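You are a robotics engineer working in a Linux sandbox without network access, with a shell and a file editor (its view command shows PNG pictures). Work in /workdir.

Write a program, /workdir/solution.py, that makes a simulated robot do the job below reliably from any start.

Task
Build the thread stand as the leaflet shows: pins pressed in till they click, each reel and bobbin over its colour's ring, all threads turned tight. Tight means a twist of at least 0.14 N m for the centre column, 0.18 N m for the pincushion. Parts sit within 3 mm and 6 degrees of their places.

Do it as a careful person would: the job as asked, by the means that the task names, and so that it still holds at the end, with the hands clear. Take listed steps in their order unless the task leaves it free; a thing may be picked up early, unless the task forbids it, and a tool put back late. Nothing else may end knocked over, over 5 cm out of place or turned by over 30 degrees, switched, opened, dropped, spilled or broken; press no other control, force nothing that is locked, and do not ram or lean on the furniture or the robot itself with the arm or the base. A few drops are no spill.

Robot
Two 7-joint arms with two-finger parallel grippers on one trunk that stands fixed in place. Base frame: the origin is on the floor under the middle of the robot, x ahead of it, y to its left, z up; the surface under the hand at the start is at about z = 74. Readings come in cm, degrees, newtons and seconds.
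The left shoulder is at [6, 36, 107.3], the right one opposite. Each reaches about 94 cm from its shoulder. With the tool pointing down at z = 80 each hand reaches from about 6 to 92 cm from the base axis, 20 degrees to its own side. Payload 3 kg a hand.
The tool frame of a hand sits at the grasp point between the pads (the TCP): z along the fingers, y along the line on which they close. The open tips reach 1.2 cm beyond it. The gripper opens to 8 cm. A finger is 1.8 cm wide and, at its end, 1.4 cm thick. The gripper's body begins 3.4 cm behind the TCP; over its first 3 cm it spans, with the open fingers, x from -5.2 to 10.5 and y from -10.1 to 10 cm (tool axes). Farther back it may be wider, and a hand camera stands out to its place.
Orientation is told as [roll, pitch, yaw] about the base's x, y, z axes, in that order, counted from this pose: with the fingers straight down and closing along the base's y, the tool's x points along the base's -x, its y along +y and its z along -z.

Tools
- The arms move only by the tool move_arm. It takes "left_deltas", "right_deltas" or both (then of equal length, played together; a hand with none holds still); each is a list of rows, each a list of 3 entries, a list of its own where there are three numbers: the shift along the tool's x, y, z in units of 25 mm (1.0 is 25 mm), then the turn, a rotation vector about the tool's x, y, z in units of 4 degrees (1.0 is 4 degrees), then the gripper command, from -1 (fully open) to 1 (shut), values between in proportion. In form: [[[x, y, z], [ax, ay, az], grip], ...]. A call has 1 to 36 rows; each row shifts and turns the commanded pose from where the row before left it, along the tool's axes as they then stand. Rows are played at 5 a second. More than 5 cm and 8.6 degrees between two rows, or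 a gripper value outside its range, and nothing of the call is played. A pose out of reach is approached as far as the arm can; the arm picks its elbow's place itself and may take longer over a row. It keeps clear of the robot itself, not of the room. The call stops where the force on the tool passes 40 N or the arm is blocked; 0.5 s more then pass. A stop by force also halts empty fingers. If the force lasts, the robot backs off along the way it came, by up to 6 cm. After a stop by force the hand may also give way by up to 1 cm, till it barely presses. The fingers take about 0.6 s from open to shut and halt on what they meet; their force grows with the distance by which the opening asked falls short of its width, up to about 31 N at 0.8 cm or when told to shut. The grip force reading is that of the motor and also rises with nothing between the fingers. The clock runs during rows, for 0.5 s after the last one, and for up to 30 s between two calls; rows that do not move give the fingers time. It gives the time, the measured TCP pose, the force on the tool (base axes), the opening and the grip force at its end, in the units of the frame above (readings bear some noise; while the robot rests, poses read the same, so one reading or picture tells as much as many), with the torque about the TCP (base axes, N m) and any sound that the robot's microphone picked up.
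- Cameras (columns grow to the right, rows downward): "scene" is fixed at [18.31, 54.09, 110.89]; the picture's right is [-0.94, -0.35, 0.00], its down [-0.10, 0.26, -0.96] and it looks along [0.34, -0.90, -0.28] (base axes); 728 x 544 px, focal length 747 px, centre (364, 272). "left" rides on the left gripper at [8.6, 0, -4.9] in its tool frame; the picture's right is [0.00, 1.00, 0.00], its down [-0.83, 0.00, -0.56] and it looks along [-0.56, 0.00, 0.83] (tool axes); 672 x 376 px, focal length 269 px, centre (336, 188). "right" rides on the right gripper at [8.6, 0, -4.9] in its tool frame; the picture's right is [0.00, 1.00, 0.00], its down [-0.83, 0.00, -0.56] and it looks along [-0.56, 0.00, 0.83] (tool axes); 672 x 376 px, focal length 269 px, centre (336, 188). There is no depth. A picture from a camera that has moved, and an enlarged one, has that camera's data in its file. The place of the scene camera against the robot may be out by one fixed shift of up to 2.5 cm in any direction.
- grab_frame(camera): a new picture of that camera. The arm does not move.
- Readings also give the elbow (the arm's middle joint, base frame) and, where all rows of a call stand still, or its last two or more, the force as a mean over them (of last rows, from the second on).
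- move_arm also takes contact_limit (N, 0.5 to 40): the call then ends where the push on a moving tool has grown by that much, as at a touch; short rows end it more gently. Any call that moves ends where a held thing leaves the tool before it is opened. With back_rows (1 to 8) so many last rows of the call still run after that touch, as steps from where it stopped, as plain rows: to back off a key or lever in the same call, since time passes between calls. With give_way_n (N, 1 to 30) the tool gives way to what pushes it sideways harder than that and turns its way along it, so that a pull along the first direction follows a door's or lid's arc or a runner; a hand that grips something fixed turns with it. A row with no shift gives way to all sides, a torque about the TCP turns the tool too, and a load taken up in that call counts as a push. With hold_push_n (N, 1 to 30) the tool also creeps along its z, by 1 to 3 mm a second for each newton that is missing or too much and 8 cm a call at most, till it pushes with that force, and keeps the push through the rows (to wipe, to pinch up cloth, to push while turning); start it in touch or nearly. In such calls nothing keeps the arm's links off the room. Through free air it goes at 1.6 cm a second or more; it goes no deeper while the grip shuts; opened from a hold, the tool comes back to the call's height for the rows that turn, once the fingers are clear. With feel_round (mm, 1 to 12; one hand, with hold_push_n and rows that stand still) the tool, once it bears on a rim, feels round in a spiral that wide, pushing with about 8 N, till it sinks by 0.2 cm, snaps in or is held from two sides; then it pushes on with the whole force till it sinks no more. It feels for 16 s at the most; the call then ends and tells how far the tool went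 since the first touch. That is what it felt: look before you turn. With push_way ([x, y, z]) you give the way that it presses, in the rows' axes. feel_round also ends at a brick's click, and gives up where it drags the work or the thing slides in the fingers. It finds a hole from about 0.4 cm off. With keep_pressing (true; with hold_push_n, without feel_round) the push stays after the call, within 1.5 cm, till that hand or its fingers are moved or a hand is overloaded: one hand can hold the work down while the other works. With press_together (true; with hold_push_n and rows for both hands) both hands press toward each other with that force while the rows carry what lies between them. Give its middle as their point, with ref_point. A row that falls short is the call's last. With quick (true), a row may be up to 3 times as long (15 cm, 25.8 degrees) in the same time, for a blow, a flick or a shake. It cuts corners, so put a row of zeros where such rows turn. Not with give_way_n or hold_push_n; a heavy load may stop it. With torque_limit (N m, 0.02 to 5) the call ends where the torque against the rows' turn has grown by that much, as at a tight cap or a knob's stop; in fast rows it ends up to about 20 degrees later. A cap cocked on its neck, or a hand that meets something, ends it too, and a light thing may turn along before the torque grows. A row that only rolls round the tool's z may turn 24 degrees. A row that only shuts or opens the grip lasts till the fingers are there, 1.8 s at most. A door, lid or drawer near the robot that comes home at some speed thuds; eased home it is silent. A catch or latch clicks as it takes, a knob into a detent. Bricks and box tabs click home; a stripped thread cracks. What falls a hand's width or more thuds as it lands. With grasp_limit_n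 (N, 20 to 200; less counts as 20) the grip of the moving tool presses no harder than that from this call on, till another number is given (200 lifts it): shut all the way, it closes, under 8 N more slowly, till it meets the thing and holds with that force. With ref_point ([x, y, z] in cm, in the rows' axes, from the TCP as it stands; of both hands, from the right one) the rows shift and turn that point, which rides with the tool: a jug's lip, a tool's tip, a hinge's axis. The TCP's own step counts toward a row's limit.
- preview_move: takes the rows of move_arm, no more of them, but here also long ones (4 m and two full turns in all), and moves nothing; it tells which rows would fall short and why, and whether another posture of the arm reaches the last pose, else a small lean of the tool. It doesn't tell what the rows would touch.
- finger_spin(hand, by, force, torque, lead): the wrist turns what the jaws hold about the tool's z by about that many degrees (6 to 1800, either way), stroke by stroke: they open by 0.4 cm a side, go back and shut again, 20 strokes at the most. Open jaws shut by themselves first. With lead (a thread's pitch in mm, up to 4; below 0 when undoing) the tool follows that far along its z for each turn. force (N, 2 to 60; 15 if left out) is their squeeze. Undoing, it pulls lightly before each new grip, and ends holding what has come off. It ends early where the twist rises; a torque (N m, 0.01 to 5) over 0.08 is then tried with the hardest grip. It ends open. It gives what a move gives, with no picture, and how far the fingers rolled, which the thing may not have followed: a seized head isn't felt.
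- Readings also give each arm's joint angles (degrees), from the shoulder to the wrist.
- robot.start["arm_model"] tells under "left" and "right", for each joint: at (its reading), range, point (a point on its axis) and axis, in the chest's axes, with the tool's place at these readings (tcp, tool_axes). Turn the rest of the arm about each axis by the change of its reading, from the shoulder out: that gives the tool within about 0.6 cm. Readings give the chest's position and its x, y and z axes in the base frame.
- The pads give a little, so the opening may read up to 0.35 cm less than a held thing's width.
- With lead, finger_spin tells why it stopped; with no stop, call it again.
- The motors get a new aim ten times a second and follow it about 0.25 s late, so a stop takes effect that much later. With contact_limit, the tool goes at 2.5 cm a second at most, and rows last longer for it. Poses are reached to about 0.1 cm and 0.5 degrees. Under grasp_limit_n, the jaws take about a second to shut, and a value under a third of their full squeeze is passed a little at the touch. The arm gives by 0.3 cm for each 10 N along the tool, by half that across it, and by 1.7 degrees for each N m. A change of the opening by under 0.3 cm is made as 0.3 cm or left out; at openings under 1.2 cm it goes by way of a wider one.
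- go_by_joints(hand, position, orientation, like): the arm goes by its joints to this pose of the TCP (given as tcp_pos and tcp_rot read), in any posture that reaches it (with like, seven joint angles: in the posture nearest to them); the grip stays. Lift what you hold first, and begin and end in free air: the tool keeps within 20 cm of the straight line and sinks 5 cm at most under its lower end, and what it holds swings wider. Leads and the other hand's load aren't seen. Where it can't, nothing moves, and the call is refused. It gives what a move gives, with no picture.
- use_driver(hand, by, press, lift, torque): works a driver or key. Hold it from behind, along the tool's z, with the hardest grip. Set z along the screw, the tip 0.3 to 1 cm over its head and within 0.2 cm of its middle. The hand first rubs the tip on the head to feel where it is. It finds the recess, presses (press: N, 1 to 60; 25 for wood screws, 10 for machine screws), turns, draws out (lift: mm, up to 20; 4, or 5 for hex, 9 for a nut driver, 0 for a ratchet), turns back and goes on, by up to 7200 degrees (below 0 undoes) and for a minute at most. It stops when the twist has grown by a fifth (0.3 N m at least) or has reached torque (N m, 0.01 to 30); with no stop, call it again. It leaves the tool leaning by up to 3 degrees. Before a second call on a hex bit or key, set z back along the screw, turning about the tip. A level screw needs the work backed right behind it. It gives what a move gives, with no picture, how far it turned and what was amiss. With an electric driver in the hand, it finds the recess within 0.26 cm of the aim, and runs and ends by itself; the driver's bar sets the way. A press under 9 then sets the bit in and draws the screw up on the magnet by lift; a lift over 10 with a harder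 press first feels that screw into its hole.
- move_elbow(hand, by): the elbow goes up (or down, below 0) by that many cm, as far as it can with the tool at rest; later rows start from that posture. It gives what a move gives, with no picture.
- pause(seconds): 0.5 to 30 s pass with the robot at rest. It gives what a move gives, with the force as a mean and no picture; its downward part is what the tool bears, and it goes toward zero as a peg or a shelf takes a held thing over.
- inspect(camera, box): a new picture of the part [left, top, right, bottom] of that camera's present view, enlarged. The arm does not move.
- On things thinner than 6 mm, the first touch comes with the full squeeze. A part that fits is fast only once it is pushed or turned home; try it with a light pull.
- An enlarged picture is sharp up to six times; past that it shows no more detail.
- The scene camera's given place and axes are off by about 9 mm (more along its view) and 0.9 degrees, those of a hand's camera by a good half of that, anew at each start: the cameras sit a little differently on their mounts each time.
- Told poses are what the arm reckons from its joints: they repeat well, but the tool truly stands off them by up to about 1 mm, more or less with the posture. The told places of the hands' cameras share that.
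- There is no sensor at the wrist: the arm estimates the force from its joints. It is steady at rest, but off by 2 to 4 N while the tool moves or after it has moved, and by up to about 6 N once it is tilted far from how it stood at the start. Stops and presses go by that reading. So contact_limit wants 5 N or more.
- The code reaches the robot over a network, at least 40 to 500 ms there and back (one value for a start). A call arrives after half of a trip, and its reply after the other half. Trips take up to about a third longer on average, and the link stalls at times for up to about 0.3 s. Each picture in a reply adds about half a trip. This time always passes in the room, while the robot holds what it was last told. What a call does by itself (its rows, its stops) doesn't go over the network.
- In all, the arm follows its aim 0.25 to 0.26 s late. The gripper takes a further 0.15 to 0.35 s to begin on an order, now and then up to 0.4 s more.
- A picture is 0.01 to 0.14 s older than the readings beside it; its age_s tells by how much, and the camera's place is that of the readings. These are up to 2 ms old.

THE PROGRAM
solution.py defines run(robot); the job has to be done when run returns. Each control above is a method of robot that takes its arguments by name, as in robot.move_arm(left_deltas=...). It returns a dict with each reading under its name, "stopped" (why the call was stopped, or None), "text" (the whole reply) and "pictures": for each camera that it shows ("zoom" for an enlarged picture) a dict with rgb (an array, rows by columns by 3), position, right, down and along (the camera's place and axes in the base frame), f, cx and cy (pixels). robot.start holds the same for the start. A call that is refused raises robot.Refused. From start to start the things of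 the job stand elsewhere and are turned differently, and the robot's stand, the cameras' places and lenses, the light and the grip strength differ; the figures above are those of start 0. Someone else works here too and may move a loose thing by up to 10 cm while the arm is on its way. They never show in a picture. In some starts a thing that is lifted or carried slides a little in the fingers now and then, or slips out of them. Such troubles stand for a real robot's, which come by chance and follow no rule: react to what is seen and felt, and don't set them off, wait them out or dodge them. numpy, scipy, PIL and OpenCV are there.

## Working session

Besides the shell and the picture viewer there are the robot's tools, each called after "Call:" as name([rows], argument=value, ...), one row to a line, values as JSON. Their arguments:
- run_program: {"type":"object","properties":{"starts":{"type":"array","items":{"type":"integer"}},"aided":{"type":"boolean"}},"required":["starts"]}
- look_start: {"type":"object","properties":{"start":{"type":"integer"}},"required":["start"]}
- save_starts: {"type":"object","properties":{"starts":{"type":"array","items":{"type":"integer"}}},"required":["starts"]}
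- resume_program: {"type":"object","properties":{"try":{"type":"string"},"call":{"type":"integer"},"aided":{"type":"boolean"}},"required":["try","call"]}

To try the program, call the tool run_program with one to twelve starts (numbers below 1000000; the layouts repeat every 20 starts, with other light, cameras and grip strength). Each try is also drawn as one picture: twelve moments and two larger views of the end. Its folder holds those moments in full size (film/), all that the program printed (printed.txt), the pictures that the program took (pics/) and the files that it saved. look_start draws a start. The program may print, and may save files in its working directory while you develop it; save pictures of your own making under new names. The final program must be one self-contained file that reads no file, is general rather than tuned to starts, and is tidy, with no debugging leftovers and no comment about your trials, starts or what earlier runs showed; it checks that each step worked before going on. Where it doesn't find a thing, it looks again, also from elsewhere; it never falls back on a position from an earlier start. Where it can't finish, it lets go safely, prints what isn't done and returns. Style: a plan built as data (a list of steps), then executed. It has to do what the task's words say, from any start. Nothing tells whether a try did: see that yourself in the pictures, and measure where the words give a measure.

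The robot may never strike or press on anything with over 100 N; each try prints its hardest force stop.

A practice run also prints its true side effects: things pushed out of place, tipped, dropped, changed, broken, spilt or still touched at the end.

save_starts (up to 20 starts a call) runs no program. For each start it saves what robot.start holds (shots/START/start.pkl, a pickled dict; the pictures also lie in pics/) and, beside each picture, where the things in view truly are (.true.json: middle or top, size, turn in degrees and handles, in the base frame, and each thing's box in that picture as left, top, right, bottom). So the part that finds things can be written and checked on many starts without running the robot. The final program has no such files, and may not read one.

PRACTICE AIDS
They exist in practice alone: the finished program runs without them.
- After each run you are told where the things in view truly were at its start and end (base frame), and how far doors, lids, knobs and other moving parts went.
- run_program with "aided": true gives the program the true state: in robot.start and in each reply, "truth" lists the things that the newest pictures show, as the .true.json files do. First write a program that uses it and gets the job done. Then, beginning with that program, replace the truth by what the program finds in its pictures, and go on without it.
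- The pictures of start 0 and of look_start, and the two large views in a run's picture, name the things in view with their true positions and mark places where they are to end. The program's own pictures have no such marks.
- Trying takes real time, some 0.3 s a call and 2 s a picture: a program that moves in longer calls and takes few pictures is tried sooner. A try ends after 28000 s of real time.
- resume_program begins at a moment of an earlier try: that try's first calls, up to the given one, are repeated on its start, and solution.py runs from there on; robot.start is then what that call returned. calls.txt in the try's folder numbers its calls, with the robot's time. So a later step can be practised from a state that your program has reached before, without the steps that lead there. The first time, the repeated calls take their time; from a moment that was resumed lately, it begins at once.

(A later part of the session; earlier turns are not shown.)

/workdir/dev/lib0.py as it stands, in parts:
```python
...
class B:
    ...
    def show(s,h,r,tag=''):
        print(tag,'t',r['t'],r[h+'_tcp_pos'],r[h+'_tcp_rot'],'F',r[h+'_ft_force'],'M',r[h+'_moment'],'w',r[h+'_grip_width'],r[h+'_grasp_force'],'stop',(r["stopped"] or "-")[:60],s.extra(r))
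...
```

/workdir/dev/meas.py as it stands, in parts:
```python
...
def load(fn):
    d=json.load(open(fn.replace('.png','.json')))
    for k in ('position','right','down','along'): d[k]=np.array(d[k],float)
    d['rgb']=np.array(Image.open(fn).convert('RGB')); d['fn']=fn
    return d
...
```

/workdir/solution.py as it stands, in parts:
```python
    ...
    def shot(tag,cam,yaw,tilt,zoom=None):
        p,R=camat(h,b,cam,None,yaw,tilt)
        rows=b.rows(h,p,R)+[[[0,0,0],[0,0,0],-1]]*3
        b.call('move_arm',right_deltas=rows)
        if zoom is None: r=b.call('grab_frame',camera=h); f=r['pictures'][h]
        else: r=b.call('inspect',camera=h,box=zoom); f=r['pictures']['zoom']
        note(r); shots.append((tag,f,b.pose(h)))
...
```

View /workdir/pics/m2.png

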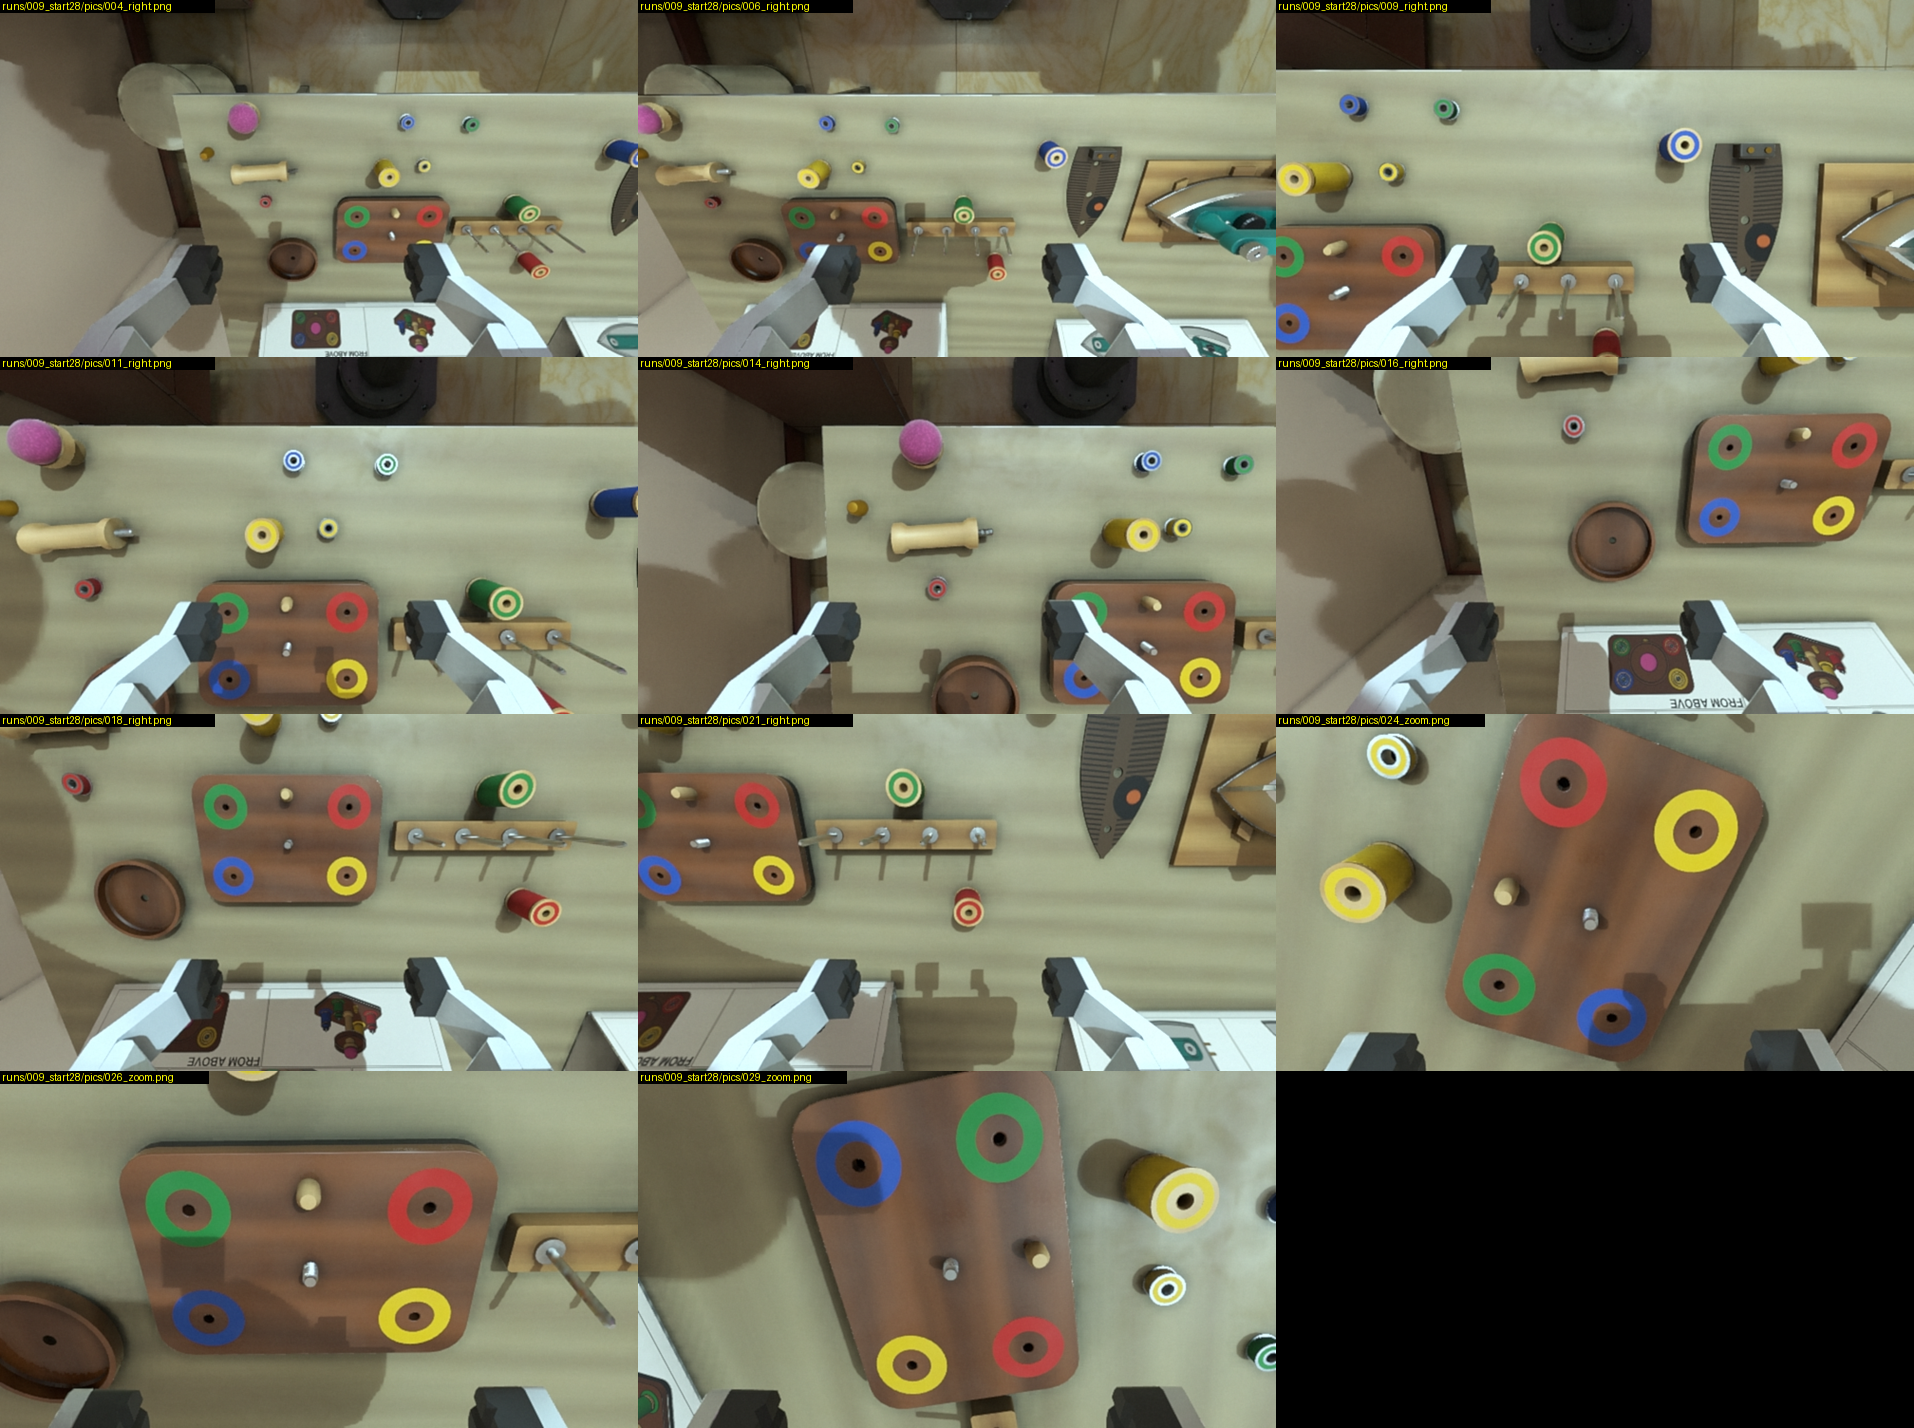

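```bash
cd /workdir; python3 - <<'EOF'
import json,glob,pickle
seen={}
for f in glob.glob('shots/*/pics/*.true.json'):
    for t in json.load(open(f))['things']:
        seen.setdefault(t['name'],[]).append((f.split('/')[1],t['centre'],t['size'],t['yaw'],t['foot_top_z']))
for f in glob.glob('runs/009*/data.pkl'):
    for t in pickle.load(open(f,'rb'))['truth']:
        seen.setdefault(t['name'],[]).append((f.split('/')[1][-2:],t['centre'],t['size'],t['yaw'],t['foot_top_z']))
for k,v in seen.items():
    if k in('leaflet',): 
        for x in sorted({str(x) for x in v}): print(k,x)
    else: print(k,len(v),v[0])
EOF
cat > dev/m2.py <<'EOF'
import sys; sys.path.insert(0,'dev')
from meas import *
x=np.load('dev/x004.npy')
d=load('runs/004_start0/pics/004_right.png')
im=Image.fromarray(d['rgb']).crop((220,130,672,376)).resize((452*3,246*3),Image.LANCZOS); im.save('pics/a.png')
EOF
python3 dev/m2.py
```

```text
stand base 70 ('3', [66.2, -29.0, 75.8], [19.0, 13.2, 3.7], 160.0, [74.0, 77.7])
red reel 70 ('3', [54.2, 0.4, 76.1], [3.2, 3.2, 4.2], 13.0, [74.0, 78.2])
red bobbin 70 ('3', [50.0, -16.1, 74.6], [2.1, 2.1, 1.2], -89.0, [74.0, 75.2])
yellow reel 70 ('3', [70.8, 6.2, 76.1], [3.2, 3.2, 4.2], -172.0, [74.0, 78.2])
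yellow bobbin 70 ('3', [58.2, -6.3, 74.6], [2.1, 2.1, 1.2], -121.0, [74.0, 75.2])
blue reel 70 ('3', [48.4, -1.0, 76.1], [3.2, 3.2, 4.2], 29.0, [74.0, 78.2])
blue bobbin 70 ('3', [57.9, -14.8, 74.6], [2.1, 2.1, 1.2], 146.0, [74.0, 75.2])
green reel 70 ('3', [44.9, -22.5, 76.1], [3.2, 3.2, 4.2], 7.0, [74.0, 78.2])
green bobbin 70 ('3', [51.0, -30.9, 74.6], [2.1, 2.1, 1.2], 27.0, [74.0, 75.2])
thimble 70 ('3', [70.8, -45.2, 75.1], [1.8, 1.8, 2.2], -140.0, [74.0, 76.2])
button dish 70 ('3', [59.2, -46.6, 74.9], [9.6, 9.6, 1.8], -180.0, [74.0, 75.8])
reel pin 280 ('3', [64.5, -1.5, 78.4], [1.6, 1.6, 7.6], 90.0, [74.5, 82.2])
centre column 70 ('3', [55.2, -59.2, 75.6], [3.2, 3.2, 10.2], 11.0, [74.0, 77.2])
pincushion 2 ('23', [48.0, -51.8, 76.5], [4.2, 4.2, 5.0], 103.0, [74.0, 79.0])
burnt element 1 ('23', [58.5, 13.0, 75.1], [17.5, 8.1, 2.3], 0.0, [74.0, 76.3])
leaflet ('23', [91.4, -20.2, 87.3], [42.0, 19.3, 26.5], -96.0, [74.0, 100.5])
```

```bash
cd /workdir; mkdir -p src; cat > src/10_shapes.py <<'EOF'
"""Builds the thread stand: column, pins, reels, bobbins, thimble, dish and pincushion.

Lengths are in cm and angles in degrees. Every part is found by fitting its known shape to the
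pictures of the hand cameras, which are first calibrated on the rings of the stand's base.
"""
import itertools
from collections import namedtuple
from dataclasses import dataclass

import cv2
import numpy as np
from scipy.ndimage import map_coordinates
from scipy.optimize import least_squares
from scipy.spatial.transform import Rotation

TABLE = 74.0
UP = np.array([0.0, 0.0, 1.0])


class Trouble(Exception):
    """A step did not work out as planned."""


# ---------------------------------------------------------------- geometry

def unit(vector):
    return vector / np.linalg.norm(vector, axis=-1, keepdims=True)


def turn(axis, degrees):
    """The rotation (or a stack of them) about the x, y or z axis."""
    angles = np.radians(np.asarray(degrees, float))
    return Rotation.from_rotvec(angles[..., None] * np.eye(3)["xyz".index(axis)]).as_matrix()


def spin(rotation_vector):
    return Rotation.from_rotvec(rotation_vector, degrees=True).as_matrix()


def angle_between(first, second):
    return np.degrees(np.arccos(np.clip(unit(first) @ unit(second), -1, 1)))


def lattice(*axes):
    return np.stack(np.meshgrid(*axes, indexing="ij"), -1).reshape(-1, len(axes))


def spread(low, high, spacing):
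    return np.linspace(low, high, max(2, int(np.ceil((high - low) / spacing)) + 1))


def circle(radius, height, count):
    angles = (np.arange(count) + 0.5) * 2 * np.pi / count
    return np.stack([radius * np.cos(angles), radius * np.sin(angles), np.full(count, float(height))], 1)


def box_corners(box):
    return lattice(*box)


def box_skin(box, spacing):
    """Points on the sides and the top of a box, given as its ranges in x, y and z."""
    points = lattice(*(spread(low, high, spacing) for low, high in box))
    low, high = np.array(box).T
    return points[np.isclose(points, high).any(1) | np.isclose(points[:, :2], low[:2]).any(1)]


def box_distance(points, box):
    low, high = np.array(box, points.dtype).T
    outside = np.maximum(low - points, points - high)
    return np.linalg.norm(np.maximum(outside, 0), axis=-1) + np.minimum(outside.max(-1), 0)


# ---------------------------------------------------------------- shapes

# What a camera sees of a shape: points on its edges, and spots on faces of a known material.
Marks = namedtuple("Marks", "points tangents weights spots materials")


class Turned:
    """A solid of revolution about z, standing on z = 0.

    The outline runs up the outside as (radius, height, material of the face that follows).
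    """
    round = True

    def __init__(self, outline, hue=None):
        self.corners = np.array([corner[:2] for corner in outline], float)
        self.materials = [hue if corner[2] == "hue" else corner[2] for corner in outline]
        self.radius, self.height = self.corners.max(0)
        self.middle = np.array([0, 0, self.height / 2])
        sides = np.roll(self.corners, -1, 0) - self.corners
        self.lengths = np.linalg.norm(sides, axis=1)
        self.normals = np.stack([sides[:, 1], -sides[:, 0]], 1) / self.lengths[:, None]
        self.section = np.zeros((int(self.height * 50) + 4, int(self.radius * 50) + 4), np.uint8)
        cv2.fillPoly(self.section, [np.round(self.corners * 50 + [0, 1]).astype(np.int32)], 1)
        self.section = cv2.erode(self.section, np.ones((3, 3), np.uint8))
        self.pieces, skin, self.seen = [], [], {}
        for start, side, length in zip(self.corners, sides, self.lengths):
            stations = start + np.outer(spread(0, length, 0.6) / length, side)
            skin += [circle(r, z, int(r * 10) + 4) for r, z in stations]
            if side[1] > 0.1:
                self.pieces += [np.vstack([circle(*a, 16), circle(*b, 16)]) for a, b in zip(stations, stations[1:])]
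        skin = np.vstack(skin)
        self.skin = skin[np.unique(np.round(skin / 0.35), axis=0, return_index=True)[1]]

    def hides(self, points, eye):
        """Whether the solid itself stands between its points and the eye."""
        steps = np.arange(0.08, np.hypot(2 * self.radius, self.height), 0.06)
        rays = points[:, None] + unit(eye - points)[:, None] * steps[:, None]
        rows = np.clip(np.round(rays[..., 2] * 50 + 1), 0, len(self.section) - 1).astype(int)
        columns = np.clip(np.round(np.hypot(rays[..., 0], rays[..., 1]) * 50), 0, self.section.shape[1] - 1)
        return self.section[rows, columns.astype(int)].any(1)

    def facing(self, face, points, eye):
        outward = unit(points * [1, 1, 0])
        normal = self.normals[face, 0] * outward + self.normals[face, 1] * UP
        return (normal * unit(eye - points)).sum(1)

    def marks(self, eye, spacing):
        """Edges and spots as seen from an eye in the x-z plane."""
        edges, spots = [], []
        for face, (r, z) in enumerate(self.corners):
            (n_r, n_z), material = self.normals[face], self.materials[face]
            end = self.corners[(face + 1) % len(self.corners)]
            along = (np.arange(int(self.lengths[face] / spacing) + 1) + 0.5)
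            stations = (r, z) + np.outer(along / len(along), end - (r, z))
            if r > 0:
                rim = circle(r, z, int(2 * np.pi * r / spacing) + 6)
                before, after = self.facing(face - 1, rim, eye) > 0, self.facing(face, rim, eye) > 0
                crease = self.normals[face - 1] @ self.normals[face] < 0.75
                painted = material != self.materials[face - 1]
                weight = np.where(before != after, 1.0, (before & after) * (1.0 if painted else 0.4 * crease))
                edges.append((rim, unit(np.cross(UP, rim)), weight))
            grazing = (r * n_r - n_z * (eye[2] - z)) / (n_r * eye[0] + 1e-9)
            if abs(grazing) < 1 and max(r, end[0]) > 0 and self.lengths[face] > 0.5 * spacing:
                for sign in (1, -1):
                    flat = np.array([[grazing, sign * np.sqrt(1 - grazing ** 2), 0], [0, 0, 1]])
                    edges.append((stations @ flat, np.tile(unit((end - (r, z)) @ flat), (len(along), 1)),
                                  np.ones(len(along))))
            if material and max(r, end[0]) > 0:
                for ring in (circle(*station, 24) for station in stations):
                    cosine = self.facing(face, ring, eye)
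                    area = np.hypot(*ring[0, :2]) * self.lengths[face] / len(along) * cosine * (cosine > 0.3)
                    spots.append((ring, area, np.full(24, material, object)))
        points, tangents, weights = (np.concatenate(column) for column in zip(*edges))
        keep = np.flatnonzero(weights > 0)
        keep = keep[~self.hides(points[keep], eye)]
        places, areas, materials = (np.concatenate(column) for column in zip(*spots))
        shown = np.flatnonzero(areas > 0)
        shown = shown[~self.hides(places[shown], eye)]
        if len(shown):
            total = np.cumsum(areas[shown])
            shown = shown[np.searchsorted(total, (np.arange(16) + 0.5) / 16 * total[-1])]
        return Marks(points[keep], tangents[keep], weights[keep], places[shown], materials[shown])

    def face_eye(self, origins, frames, eye):
        """The frames, turned about their axes so that the eye lies in their x-z planes; and the eye there."""
        local = np.einsum("nji,nj->ni", frames, eye - origins)
        frames = frames @ turn("z", np.degrees(np.arctan2(local[:, 1], local[:, 0])))
        return frames, np.stack([np.hypot(local[:, 0], local[:, 1]), 0 * local[:, 1], local[:, 2]], 1)

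    def exact_marks(self, origin, frame, eye, spacing):
        """The marks at one pose, in the axes of its frame."""
        frames, eyes = self.face_eye(origin[None], frame[None], eye)
        marks, back = self.marks(eyes[0], spacing), frames[0].T @ frame
        return marks._replace(points=marks.points @ back, tangents=marks.tangents @ back, spots=marks.spots @ back)

    def grouped_marks(self, origins, frames, eye):
        """For many poses: (indices, frames, marks) for each group that is seen from about the same side."""
        frames, eyes = self.face_eye(origins, frames, eye)
        eyes = eyes - self.middle
        slopes = np.floor(np.degrees(np.arctan2(eyes[:, 2], eyes[:, 0] + 1e-6)) / 7.5).astype(int)
        ranges = np.round(2 * np.log2(np.maximum(np.linalg.norm(eyes, axis=1), 4))).astype(int)
        for code in np.unique(slopes + 50 + 100 * ranges):
            if code not in self.seen:
                slope, distance = np.radians((code % 100 - 49.5) * 7.5), 2 ** (code // 100 / 2)
                spacing = max(0.2, 0.14 * np.sqrt(self.radius * (self.radius + self.height)))
                self.seen[code] = self.marks(self.middle + distance * np.array([np.cos(slope), 0, np.sin(slope)]), spacing)
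            chosen = np.flatnonzero(slopes + 50 + 100 * ranges == code)
            yield chosen, frames[chosen], self.seen[code]


class Board:
    """A thing that is known by the flat pattern on its face."""
    round = False

    def __init__(self, strokes, spots, pieces, skin):
        points = np.vstack([(stroke[1:] + stroke[:-1]) / 2 if len(stroke) < 4 else stroke[1:-1] for stroke in strokes])
        tangents = np.vstack([unit(np.diff(stroke, axis=0) if len(stroke) < 4 else stroke[2:] - stroke[:-2])
                              for stroke in strokes])
        self.pattern = Marks(points, tangents, np.ones(len(points)), np.array([spot for spot, _ in spots], float),
                             np.array([material for _, material in spots], object))
        self.pieces, self.skin = pieces, skin
        self.middle = skin.mean(0)
        self.radius = np.linalg.norm((skin - self.middle)[:, :2], axis=1).max()

    def exact_marks(self, origin, frame, eye, spacing):
        return self.pattern

    def grouped_marks(self, origins, frames, eye):
        yield np.arange(len(origins)), frames, self.pattern


def line(start, end, spacing):
    return np.linspace(start, end, int(np.linalg.norm(np.subtract(end, start)) / spacing) + 3)


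def loop(centre, radius, count):
    return (np.array(centre) + circle(radius, 0, count))[np.arange(-1, count + 1) % count]


def reel_shape(hue):
    return Turned([(0.43, 0, "wood"), (0.87, 0, "hue"), (1.36, 0, "wood"), (1.6, 0, "wood"), (1.6, 0.3, "wood"),
                   (1.54, 0.3, "hue"), (1.54, 3.9, "wood"), (1.6, 3.9, "wood"), (1.6, 4.2, "wood"),
                   (1.36, 4.2, "hue"), (0.87, 4.2, "wood"), (0.43, 4.2, None)], hue)


def bobbin_shape(hue):
    return Turned([(0.41, 0, "steel"), (0.57, 0, "hue"), (0.9, 0, "steel"), (1.05, 0, "steel"), (1.05, 0.08, "steel"),
                   (0.98, 0.08, "hue"), (0.98, 1.1, "steel"), (1.05, 1.1, "steel"), (1.05, 1.18, "steel"),
                   (0.9, 1.18, "hue"), (0.57, 1.18, "steel"), (0.41, 1.18, None)], hue)


COLUMN = Turned([(0, 1, None), (0.45, 0, "wood"), (1.6, 0, "wood"), (1.6, 0.8, "wood"), (1.2, 1.5, "wood"),
                 (1.2, 7.2, "wood"), (1.6, 7.9, "wood"), (1.6, 8.5, "wood"), (0.38, 8.5, "steel"),
                 (0.38, 10.2, "steel"), (0, 10.2, None)])
PIN = Turned([(0, 0, "steel"), (0.15, 0, "steel"), (0.25, 0.2, "steel"), (0.25, 1.1, "steel"), (0.8, 1.1, "steel"),
              (0.8, 1.35, "steel"), (0.25, 1.35, "steel"), (0.25, 7.3, "steel"), (0.12, 7.65, "steel"), (0, 7.65, None)])
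THIMBLE = Turned([(0, 2, None), (0.6, 1.8, None), (0.76, 0, "brass"), (0.9, 0, "brass"), (0.9, 0.2, "brass"),
                  (0.72, 1.85, "brass"), (0.5, 2.2, "brass"), (0, 2.2, None)])
DISH = Turned([(0.45, 0, "walnut"), (4.4, 0, "walnut"), (4.8, 0.45, "walnut"), (4.8, 1.8, "walnut"),
               (4.4, 1.8, "walnut"), (4.4, 0.8, "walnut"), (4.0, 0.45, "walnut"), (0.45, 0.45, None)])
CUSHION = Turned([(0, 1, None), (0.45, 0, "wood"), (1.4, 0, "wood"), (1.4, 1.8, "wood"), (2.1, 1.8, "wood"),
                  (2.1, 2.9, "wood"), (1.85, 2.9, "pink"), (2.05, 3.3, "pink"), (1.95, 3.9, "pink"),
                  (1.5, 4.5, "pink"), (0.8, 4.9, "pink"), (0, 5.0, None)])
STUD = Turned([(0, 0, "steel"), (0.38, 0, "steel"), (0.38, 1.2, "steel"), (0, 1.2, None)])
PEG = Turned([(0, 0, "wood"), (0.58, 0, "wood"), (0.58, 1.1, "wood"), (0.4, 1.5, "wood"), (0, 1.5, None)])

# Places on the base and on the pin rack, in their own frames, whose origins lie on the table.
DECK = 2.2
RINGS = {"green": (6.2, -3.6, DECK), "blue": (6.2, 3.6, DECK), "yellow": (-6.2, 3.6, DECK), "red": (-6.2, -3.6, DECK)}
PEG_PLACE = (0, -4.2, DECK)
RACK_TOP = 1.6
RACK_HOLES = [(0, y, RACK_TOP) for y in (-7.5, -2.5, 2.5, 7.5)]


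def base_shape():
    strokes = [loop(place, radius, count) for place in RINGS.values() for radius, count in ((2.15, 40), (1.19, 24))]
    spots = [(place + spot, hue) for hue, place in RINGS.items() for spot in circle(1.7, 0, 4)]
    box = ((-9.5, 9.5), (-6.6, 6.6), (0, DECK))
    skin = box_skin(box, 0.8)
    rounded = np.linalg.norm(np.maximum(np.abs(skin[:, :2]) - [7.3, 4.4], 0), axis=1) < 2.5
    return Board(strokes, spots, [], skin[rounded])


def rack_shape():
    strokes = [loop(np.add(hole, (0, 0, 0.25)), 0.8, 12) for hole in RACK_HOLES]
    strokes += [line((x, -9.4, RACK_TOP), (x, 9.4, RACK_TOP), 0.8) for x in (-1.5, 1.5)]
    strokes += [line((-1.4, y, RACK_TOP), (1.4, y, RACK_TOP), 0.4) for y in (-9.5, 9.5)]
    spots = [((x, y, RACK_TOP), "wood") for x in (-0.9, 0.9) for y in (-9, -5, 0, 5, 9)]
    return Board(strokes, spots, [], box_skin(((-1.5, 1.5), (-9.5, 9.5), (0, RACK_TOP)), 0.8))


def leaflet_shape():
    """The leaning leaflet; its origin is the middle of its lower edge, and x points behind it."""
    def at(across, up):
        return np.array([0, across, 0.4]) + up * np.array([np.sin(np.radians(30)), 0, np.cos(np.radians(30))])

    strokes = [line(at(-20.5, up), at(20.5, up), 1.2) for up in (0, 1, 9.4, 17.8)]
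    strokes += [line(at(across, 0.5), at(across, 20), 0.8) for across in (-21, -20, 0, 20, 21)]
    spots = [(at(across, up), "paper") for across in (-18, -2, 2, 18) for up in (2.5, 7)]
    spots += [(at(across, up), "walnut") for across in (-12.5, -7.5) for up in (4, 6)]
    sheet = np.array([at(across, up) for across in spread(-21, 21, 1.0) for up in spread(0, 30, 1.0)])
    strips = [np.array([at(across, up) for across in (left, left + 7) for up in (low, low + 5)])
              for left in range(-21, 21, 7) for low in range(0, 30, 5)]
    return Board(strokes, spots, strips, sheet)


BASE, RACK, LEAFLET = base_shape(), rack_shape(), leaflet_shape()


@dataclass(eq=False)
class Thing:
    """A shape at a pose. It has no origin while its whereabouts are unknown."""
    name: str
    shape: object
    origin: np.ndarray = None
    frame: np.ndarray = None
    fitted: bool = False

    def at(self, local):
        return self.origin + np.asarray(local, float) @ self.frame.T

    @property
    def axis(self):
        return self.frame[:, 2]

    @property
    def centre(self):
        return self.at(self.shape.middle)

    def posed(self, origin, frame):
        return Thing(self.name, self.shape, origin, frame)


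EOF
cat > src/20_vision.py <<'EOF'
# ---------------------------------------------------------------- pictures

# Material: middle and half width of its hues, and the range of its saturation.
PAINT = {"red": (358, 14, 0.40, 1), "yellow": (49, 11, 0.55, 1), "green": (138, 30, 0.30, 1),
         "blue": (224, 22, 0.30, 1), "pink": (325, 14, 0.30, 1), "brass": (39, 8, 0.70, 1),
         "wood": (33, 8, 0.38, 0.72), "walnut": (16, 11, 0.35, 0.85),
         "steel": (0, 180, 0, 0.25), "paper": (0, 180, 0, 0.22)}


def ramp(value, low, high):
    return np.clip((value - low) / (high - low), 0, 1)


class Picture:
    """One picture with its camera, corrected by the mount's error (a shift and a turn in camera axes)."""

    def __init__(self, shot, mount, balance=(1, 1, 1)):
        self.rgb = np.asarray(shot["rgb"], np.float32) * np.asarray(balance, np.float32)
        self.size = np.array(self.rgb.shape[1::-1])
        self.told_eye = np.array(shot["position"], float)
        self.told_axes = Rotation.from_matrix(np.column_stack([shot["right"], shot["down"], shot["along"]])).as_matrix()
        self.focal, self.centre = shot["f"], np.array([shot["cx"], shot["cy"]]) - 0.5
        self.nearest = np.full(self.rgb.shape[:2], np.inf, np.float32)
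        self.cache = {}
        self.remount(mount)

    def remount(self, mount):
        self.eye = self.told_eye + self.told_axes @ mount[:3]
        self.axes = self.told_axes @ spin(mount[3:])

    def project(self, points):
        local = (points - self.eye) @ self.axes
        return self.centre + self.focal * local[..., :2] / np.maximum(local[..., 2:], 0.5), local[..., 2]

    def scale(self, point):
        """Pixels to the cm at that point."""
        return self.focal / max(np.linalg.norm(point - self.eye), 4)

    def cover(self, pieces):
        """Notes the convex pieces that hide whatever lies behind them."""
        self.nearest[:] = np.inf
        drawn = [self.project(piece) for piece in pieces]
        for pixels, depths in sorted(drawn, key=lambda item: -item[1].mean()):
            if depths.max() > 1:
                hull = cv2.convexHull(np.round(np.clip(pixels, -5000, 5000)).astype(np.int32))
                depth = float(max(depths.mean(), 1))
                cv2.fillConvexPoly(self.nearest, hull, depth)
                cv2.polylines(self.nearest, [hull], True, depth, int(np.clip(0.2 * self.focal / depth, 3, 15)))

    def cells(self, pixels, depths):
        """The flat indices of these pixels, and whether a point that deep can be seen there."""
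        inside = ((pixels > 2) & (pixels < self.size - 3)).all(-1) & (depths > 1)
        whole = (pixels + 0.5).astype(np.int32)
        index = np.where(inside, whole[..., 1] * self.size[0] + whole[..., 0], 0)
        return index, inside & (depths < self.nearest.ravel()[index])

    def shows(self, points):
        return self.cells(*self.project(points))[1]

    def likeness(self, material):
        """How much each pixel looks like the material, from 0 to 1."""
        if material not in self.cache:
            if "hsv" not in self.cache:
                self.cache["hsv"] = cv2.split(cv2.cvtColor(cv2.GaussianBlur(self.rgb, (0, 0), 0.7) / 255, cv2.COLOR_RGB2HSV))
            hue, saturation, value = self.cache["hsv"]
            middle, width, low, high = PAINT[material]
            self.cache[material] = (ramp(np.abs((hue - middle + 180) % 360 - 180), width + 5, width)
                                    * ramp(saturation, low - 0.12, low) * ramp(saturation, high + 0.12, high)
                                    * ramp(value, 0.03, 0.08)).ravel()
        return self.cache[material]

    def grain(self, blur):
        """The direction of the edge at each pixel as a doubled angle; its length tells how clear the edge is."""
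        level = round(2 * np.log2(max(blur, 0.7)))
        if level not in self.cache:
            sigma = 2 ** (level / 2)
            red, green, blue = cv2.split(np.log(cv2.GaussianBlur(self.rgb, (0, 0), max(0.6, 0.6 * sigma)) + 20))
            channels = cv2.merge([(red + green + blue) / 3, 2 * (red - green), 1.5 * (green - blue)])
            across, down = (cv2.Scharr(channels, -1, *order, scale=1 / 32) for order in ((1, 0), (0, 1)))
            xx, yy, xy = (cv2.GaussianBlur((a * b).sum(2), (0, 0), 0.8 * sigma)
                          for a, b in ((across, across), (down, down), (across, down)))
            energy = xx + yy + 4 * np.median(xx + yy) + (0.012 / sigma) ** 2
            self.cache[level] = ((yy - xx) / energy).ravel(), (-2 * xy / energy).ravel()
        return self.cache[level]

    def nearest_edges(self, pixels, normals, reach):
        """For each pixel, the offset along its normal to the strongest edge within reach, and whether there is one."""
        if "smooth" not in self.cache:
            self.cache["smooth"] = cv2.split(cv2.GaussianBlur(self.rgb, (0, 0), 0.7))
        offsets = np.arange(-np.ceil(reach) - 1.5, np.ceil(reach) + 1.6, 0.5)
        tangents = normals[:, ::-1] * [1, -1]
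        places = pixels[:, None] + normals[:, None] * offsets[:, None]
        profile = sum(np.stack([map_coordinates(channel, (places + side * tangents[:, None]).T[::-1], order=1, mode="nearest").T
                                for channel in self.cache["smooth"]], -1) for side in (-1, 0, 1)) / 3
        strength, offsets = np.linalg.norm(profile[:, 4:] - profile[:, :-4], axis=2), offsets[2:-2]
        left, peak, right = strength[:, :-2], strength[:, 1:-1], strength[:, 2:]
        merit = peak * ((peak >= left) & (peak > right)) / (1 + (offsets[1:-1] / reach) ** 2)
        rows, best = np.arange(len(pixels)), merit.argmax(1)
        left, peak, right = left[rows, best], peak[rows, best], right[rows, best]
        shift = 0.25 * (left - right) / np.minimum(left - 2 * peak + right, -1e-6)
        return offsets[best + 1] + np.clip(shift, -0.5, 0.5), ramp(merit[rows, best], 2, 12)


def rate(shape, origins, frames, pictures, coarseness, edges=True):
    """For each pose, how well the shape's edges and its colours match the pictures, and how much of it they show."""
    sums = np.zeros((5, len(origins)))
    for picture in pictures:
        pixels, depths = picture.project(origins + frames @ shape.middle)
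        margin = picture.focal * shape.radius / np.maximum(depths[:, None], 1)
        near = np.flatnonzero((depths > 2) & ((pixels > -margin) & (pixels < picture.size + margin)).all(1))
        for chunk in np.array_split(near, len(near) // (3000 if edges else 30000) + 1) if len(near) else []:
            for members, facing, marks in shape.grouped_marks(origins[chunk], frames[chunk], picture.eye):
                poses = chunk[members]
                into = (facing.transpose(0, 2, 1) @ picture.axes).astype(np.float32)
                start = ((origins[poses] - picture.eye) @ picture.axes).astype(np.float32)[:, None]

                def locate(points):
                    local = points.astype(np.float32) @ into + start
                    flat = local[..., :2] / np.maximum(local[..., 2:], 0.5)
                    return flat, *picture.cells(picture.centre.astype(np.float32) + np.float32(picture.focal) * flat, local[..., 2])

                _, index, seen = locate(marks.spots)
                for material in set(marks.materials):
                    of = marks.materials == material
                    sums[0, poses] += (picture.likeness(material)[index[:, of]] * seen[:, of]).sum(1) / len(of)
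                    sums[1, poses] += seen[:, of].sum(1) / len(of)
                if edges:
                    flat, index, seen = locate(marks.points)
                    tangents = marks.tangents.astype(np.float32) @ into
                    dx, dy = np.moveaxis(tangents[..., :2] - flat * tangents[..., 2:], -1, 0)
                    cosine, sine = picture.grain(0.35 * coarseness * picture.focal / np.median(start[..., 2]))
                    match = ((dx * dx - dy * dy) * cosine[index] + 2 * dx * dy * sine[index]) / (dx * dx + dy * dy + 1e-6)
                    weights = marks.weights / marks.weights.sum()
                    sums[2, poses] += (match * seen) @ weights
                    sums[3, poses] += seen @ weights
    return sums[2] / np.maximum(sums[3], 0.5), sums[0] / np.maximum(sums[1], 0.5), sums[3]


def merit(ratings):
    edge, colour, shown = ratings
    return 0.65 * edge + 0.35 * colour


def edge_misses(thing, picture, reach):
    """Pairs the thing's edges with those in the picture; gives a function that measures the misses at any pose."""
    scale = picture.scale(thing.centre)
    marks = thing.shape.exact_marks(thing.origin, thing.frame, picture.eye, np.clip(4 / scale, 0.08, 0.3))
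    world = thing.at(marks.points)
    seen = picture.shows(world)
    pixels = picture.project(world[seen])[0]
    tangents = picture.project(world[seen] + 0.01 * marks.tangents[seen] @ thing.frame.T)[0] - pixels
    normals = unit(tangents[:, ::-1] * [1, -1] + 1e-12)
    reach = max(1.5, reach * scale)
    offsets, clear = picture.nearest_edges(pixels, normals, reach)
    goals, points = pixels + normals * offsets[:, None], marks.points[seen]
    weights, tolerance = np.sqrt(clear * marks.weights[seen]), max(0.5, 0.3 * reach)

    def misses(origin, frame):
        miss = ((picture.project(origin + points @ frame.T)[0] - goals) * normals).sum(1) / tolerance
        return weights * np.sign(miss) * np.sqrt(np.log1p(miss * miss))

    return misses


def nudged(thing, ways, amounts):
    """The thing's pose after moving by these amounts along ways that are (shift, turn about its centre)."""
    motion = amounts @ ways
    rotation = spin(motion[3:])
    return thing.centre + motion[:3] + rotation @ (thing.origin - thing.centre), rotation @ thing.frame


def fit(thing, pictures, ways, reaches=(0.25, 0.12, 0.06)):
    """The thing, moved along the ways till its edges lie on those in the pictures.

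    The length of a way tells how far the thing may be expected to move along it.
    """
    amounts, moved = np.zeros(len(ways)), thing
    for reach in reaches:
        pairs = [edge_misses(moved, picture, reach) for picture in pictures]
        amounts = least_squares(lambda trial: np.concatenate([trial] + [misses(*nudged(thing, ways, trial)) for misses in pairs]),
                                amounts, diff_step=None, max_nfev=12).x
        moved = thing.posed(*nudged(thing, ways, amounts))
    return moved


def judge(thing, pictures):
    return tuple(value[0] for value in rate(thing.shape, thing.origin[None], thing.frame[None], pictures, 0.1))


SLIDE = np.array([[0.5, 0, 0, 0, 0, 0], [0, 0.5, 0, 0, 0, 0]])
SLIDE_AND_TURN = np.vstack([SLIDE, [0, 0, 0, 0, 0, 5]])


def search(thing, origins, frames, pictures, coarseness, ways, shortlist=3000, finalists=4):
    """The best of the poses, refined, with its merit; the poses lie about that coarseness apart."""
    shape = thing.shape
    if len(origins) > shortlist:
        colour = rate(shape, origins, frames, pictures, coarseness, edges=False)[1]
        best = np.argsort(-colour)[:shortlist]
        origins, frames = origins[best], frames[best]
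    merits = merit(rate(shape, origins, frames, pictures, coarseness))
    centres, results = origins + frames @ shape.middle, []
    while len(results) < finalists and merits.max() > max([0.15] + [0.6 * score for _, score in results]):
        best = merits.argmax()
        rough = thing.posed(origins[best], frames[best])
        found = fit(rough, [p for p in pictures if p.shows(rough.at(shape.skin)).any()], ways,
                    (coarseness, 0.5 * coarseness, 0.2 * coarseness, 0.05))
        results.append((found, merit(judge(found, pictures))))
        alike = np.einsum("nij,ij->n", frames, frames[best]) > 2.6
        merits[alike & (np.linalg.norm(centres - centres[best], axis=1) < 2.5 * coarseness)] = -1
    return max(results, key=lambda result: result[1], default=(None, 0))


def poses_on_plane(shape, places, frames, heights):
    """Every frame, with its origin at its height, and the shape's middle over every place."""
    frames = np.asarray(frames)
    offsets = -(frames @ shape.middle)
    offsets[:, 2] = heights
    origins = np.column_stack([places, np.zeros(len(places))])[:, None] + offsets
    return origins.reshape(-1, 3), np.tile(frames, (len(places), 1, 1))


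def calibrate(base, pictures):
    """The mount error of the camera that took these pictures of the base, and the base's pose."""
    ways = np.vstack([4 * SLIDE_AND_TURN, [0, 0, 0.05, 0, 0, 0]])
    values, moved = np.zeros(10), base

    def apply(trial):
        for picture in pictures:
            picture.remount(0.5 * trial[:6])
        return nudged(base, ways, trial[6:])

    sightings = []
    for picture in pictures:
        places = base.centre[:2] + lattice(*[spread(-3, 3, 0.3)] * 2)
        guess = search(base, *poses_on_plane(BASE, places, base.frame @ turn("z", [-3, 0, 3]), TABLE), [picture], 0.4,
                       np.vstack([SLIDE_AND_TURN, [0, 0, 0.5, 0, 0, 0]]), finalists=1)[0]
        if guess:
            sightings.append((picture, picture.project(guess.at(list(RINGS.values())))[0]))

    def ring_misses(trial):
        seen = base.posed(*apply(trial)).at(list(RINGS.values()))
        return np.concatenate([trial] + [(picture.project(seen)[0] - pixels).ravel() for picture, pixels in sightings])

    values = least_squares(ring_misses, values, loss="soft_l1").x
    for reach in (0.25, 0.12, 0.06):
        moved = base.posed(*apply(values))
        pairs = [edge_misses(moved, picture, reach) for picture in pictures]

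        def all_misses(trial):
            pose = apply(trial)
            return np.concatenate([trial] + [0.5 * misses(*pose) for misses in pairs])

        values = least_squares(all_misses, values, max_nfev=20).x
    return 0.5 * values[:6], base.posed(*apply(values))


EOF
cat > build.sh <<'EOF'
#!/bin/bash
cd /workdir; cat src/[0-9]*.py > dev/sol.py
EOF
chmod +x build.sh; ./build.sh
cat > dev/t1.py <<'EOF'
import sys,time,pickle,glob; sys.path.insert(0,'dev')
from sol import *
out={}
for f in sorted(glob.glob('runs/009*/data.pkl')):
    D=pickle.load(open(f,'rb')); T={t['name']:t for t in D['truth']}
    t0=time.time()
    far=[Picture(s,np.zeros(6)) for k,s,_ in D['shots'] if k=='far']
    b=Thing('base',BASE)
    places=lattice(spread(30,90,0.8),spread(-60,15,0.8))
    b,m=search(b,*poses_on_plane(BASE,places,turn('z',np.arange(0,360,7.5)),TABLE),far,0.8,np.vstack([SLIDE_AND_TURN,[0,0,.5,0,0,0]]))
    t1=time.time()
    cal=[Picture(s,np.zeros(6)) for k,s,_ in D['shots'] if k=='cal']
    mount,b2=calibrate(b,cal)
    tb=T['stand base']
    print(f[5:16],round(m,2),(b.origin-tb['centre'])[:2].round(2),'->',(b2.origin-tb['centre'])[:2].round(2),round(b2.origin[2],2),round(np.degrees(np.arctan2(b2.frame[1,0],b2.frame[0,0]))-tb['yaw'],1),mount.round(2),np.round(judge(b2,cal),2),round(t1-t0,1),round(time.time()-t1,1))
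    out[f]=(mount,b2.origin,b2.frame)
pickle.dump(out,open('dev/cal009.pkl','wb'))
EOF
python3 dev/t1.py
```

```text
009_start20 0.98 [0.17 0.7 ] -> [-0.06 -0.04] 73.6 0.3 [-0.23 -0.38 -0.28 -0.34 -0.59 -0.43] [0.97 1.   3.  ] 1.9 0.6
009_start21 0.86 [0.19 0.56] -> [-0.03  0.14] 73.93 -0.6 [-0.34 -0.24 -0.14 -0.02 -0.14 -0.12] [0.98 1.   3.  ] 1.5 0.5
009_start22 0.72 [ 0.08 -0.83] -> [-0.04 -0.09] 73.72 -0.1 [ 0.48 -0.06 -1.1  -0.39 -0.28  0.15] [0.96 1.   3.  ] 2.1 0.8
009_start23 0.86 [ 0.1  -0.48] -> [-0.11  0.13] 74.11 0.3 [ 0.43 -0.18 -0.05  0.05  0.13 -0.17] [0.98 1.   3.  ] 1.4 0.6
009_start24 0.97 [ 0.64 -0.7 ] -> [-0.15  0.02] 73.9 -0.8 [ 0.38 -0.59 -0.34  0.26  0.13 -0.05] [0.98 1.   3.  ] 1.9 0.7
009_start25 0.98 [-0.12 -0.15] -> [-0.1   0.19] 73.99 -0.5 [ 0.15 -0.1   0.03 -0.12  0.14  0.17] [0.99 1.   3.  ] 1.6 0.5
009_start26 0.98 [-0.41  0.58] -> [0.02 0.06] 74.08 -0.5 [-0.52  0.42  0.09  0.01 -0.06 -0.14] [0.99 1.   3.  ] 2.0 0.7
009_start27 0.89 [0.42 0.46] -> [ 0.04 -0.01] 74.06 -0.3 [-0.13  0.02 -0.3   0.42 -0.29  0.05] [0.98 1.   3.  ] 2.0 0.7
009_start28 0.81 [ 0.32 -0.52] -> [ 0.08 -0.22] 73.12 0.2 [ 0.2   0.09 -0.27  0.3   0.21  0.16] [0.96 1.   3.  ] 2.0 0.5
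009_start29 0.99 [ 0.39 -0.57] -> [-0.12  0.03] 74.59 0.7 [ 0.48 -0.04  0.05  0.83  0.13  0.02] [0.99 1.   3.  ] 1.3 0.6
```

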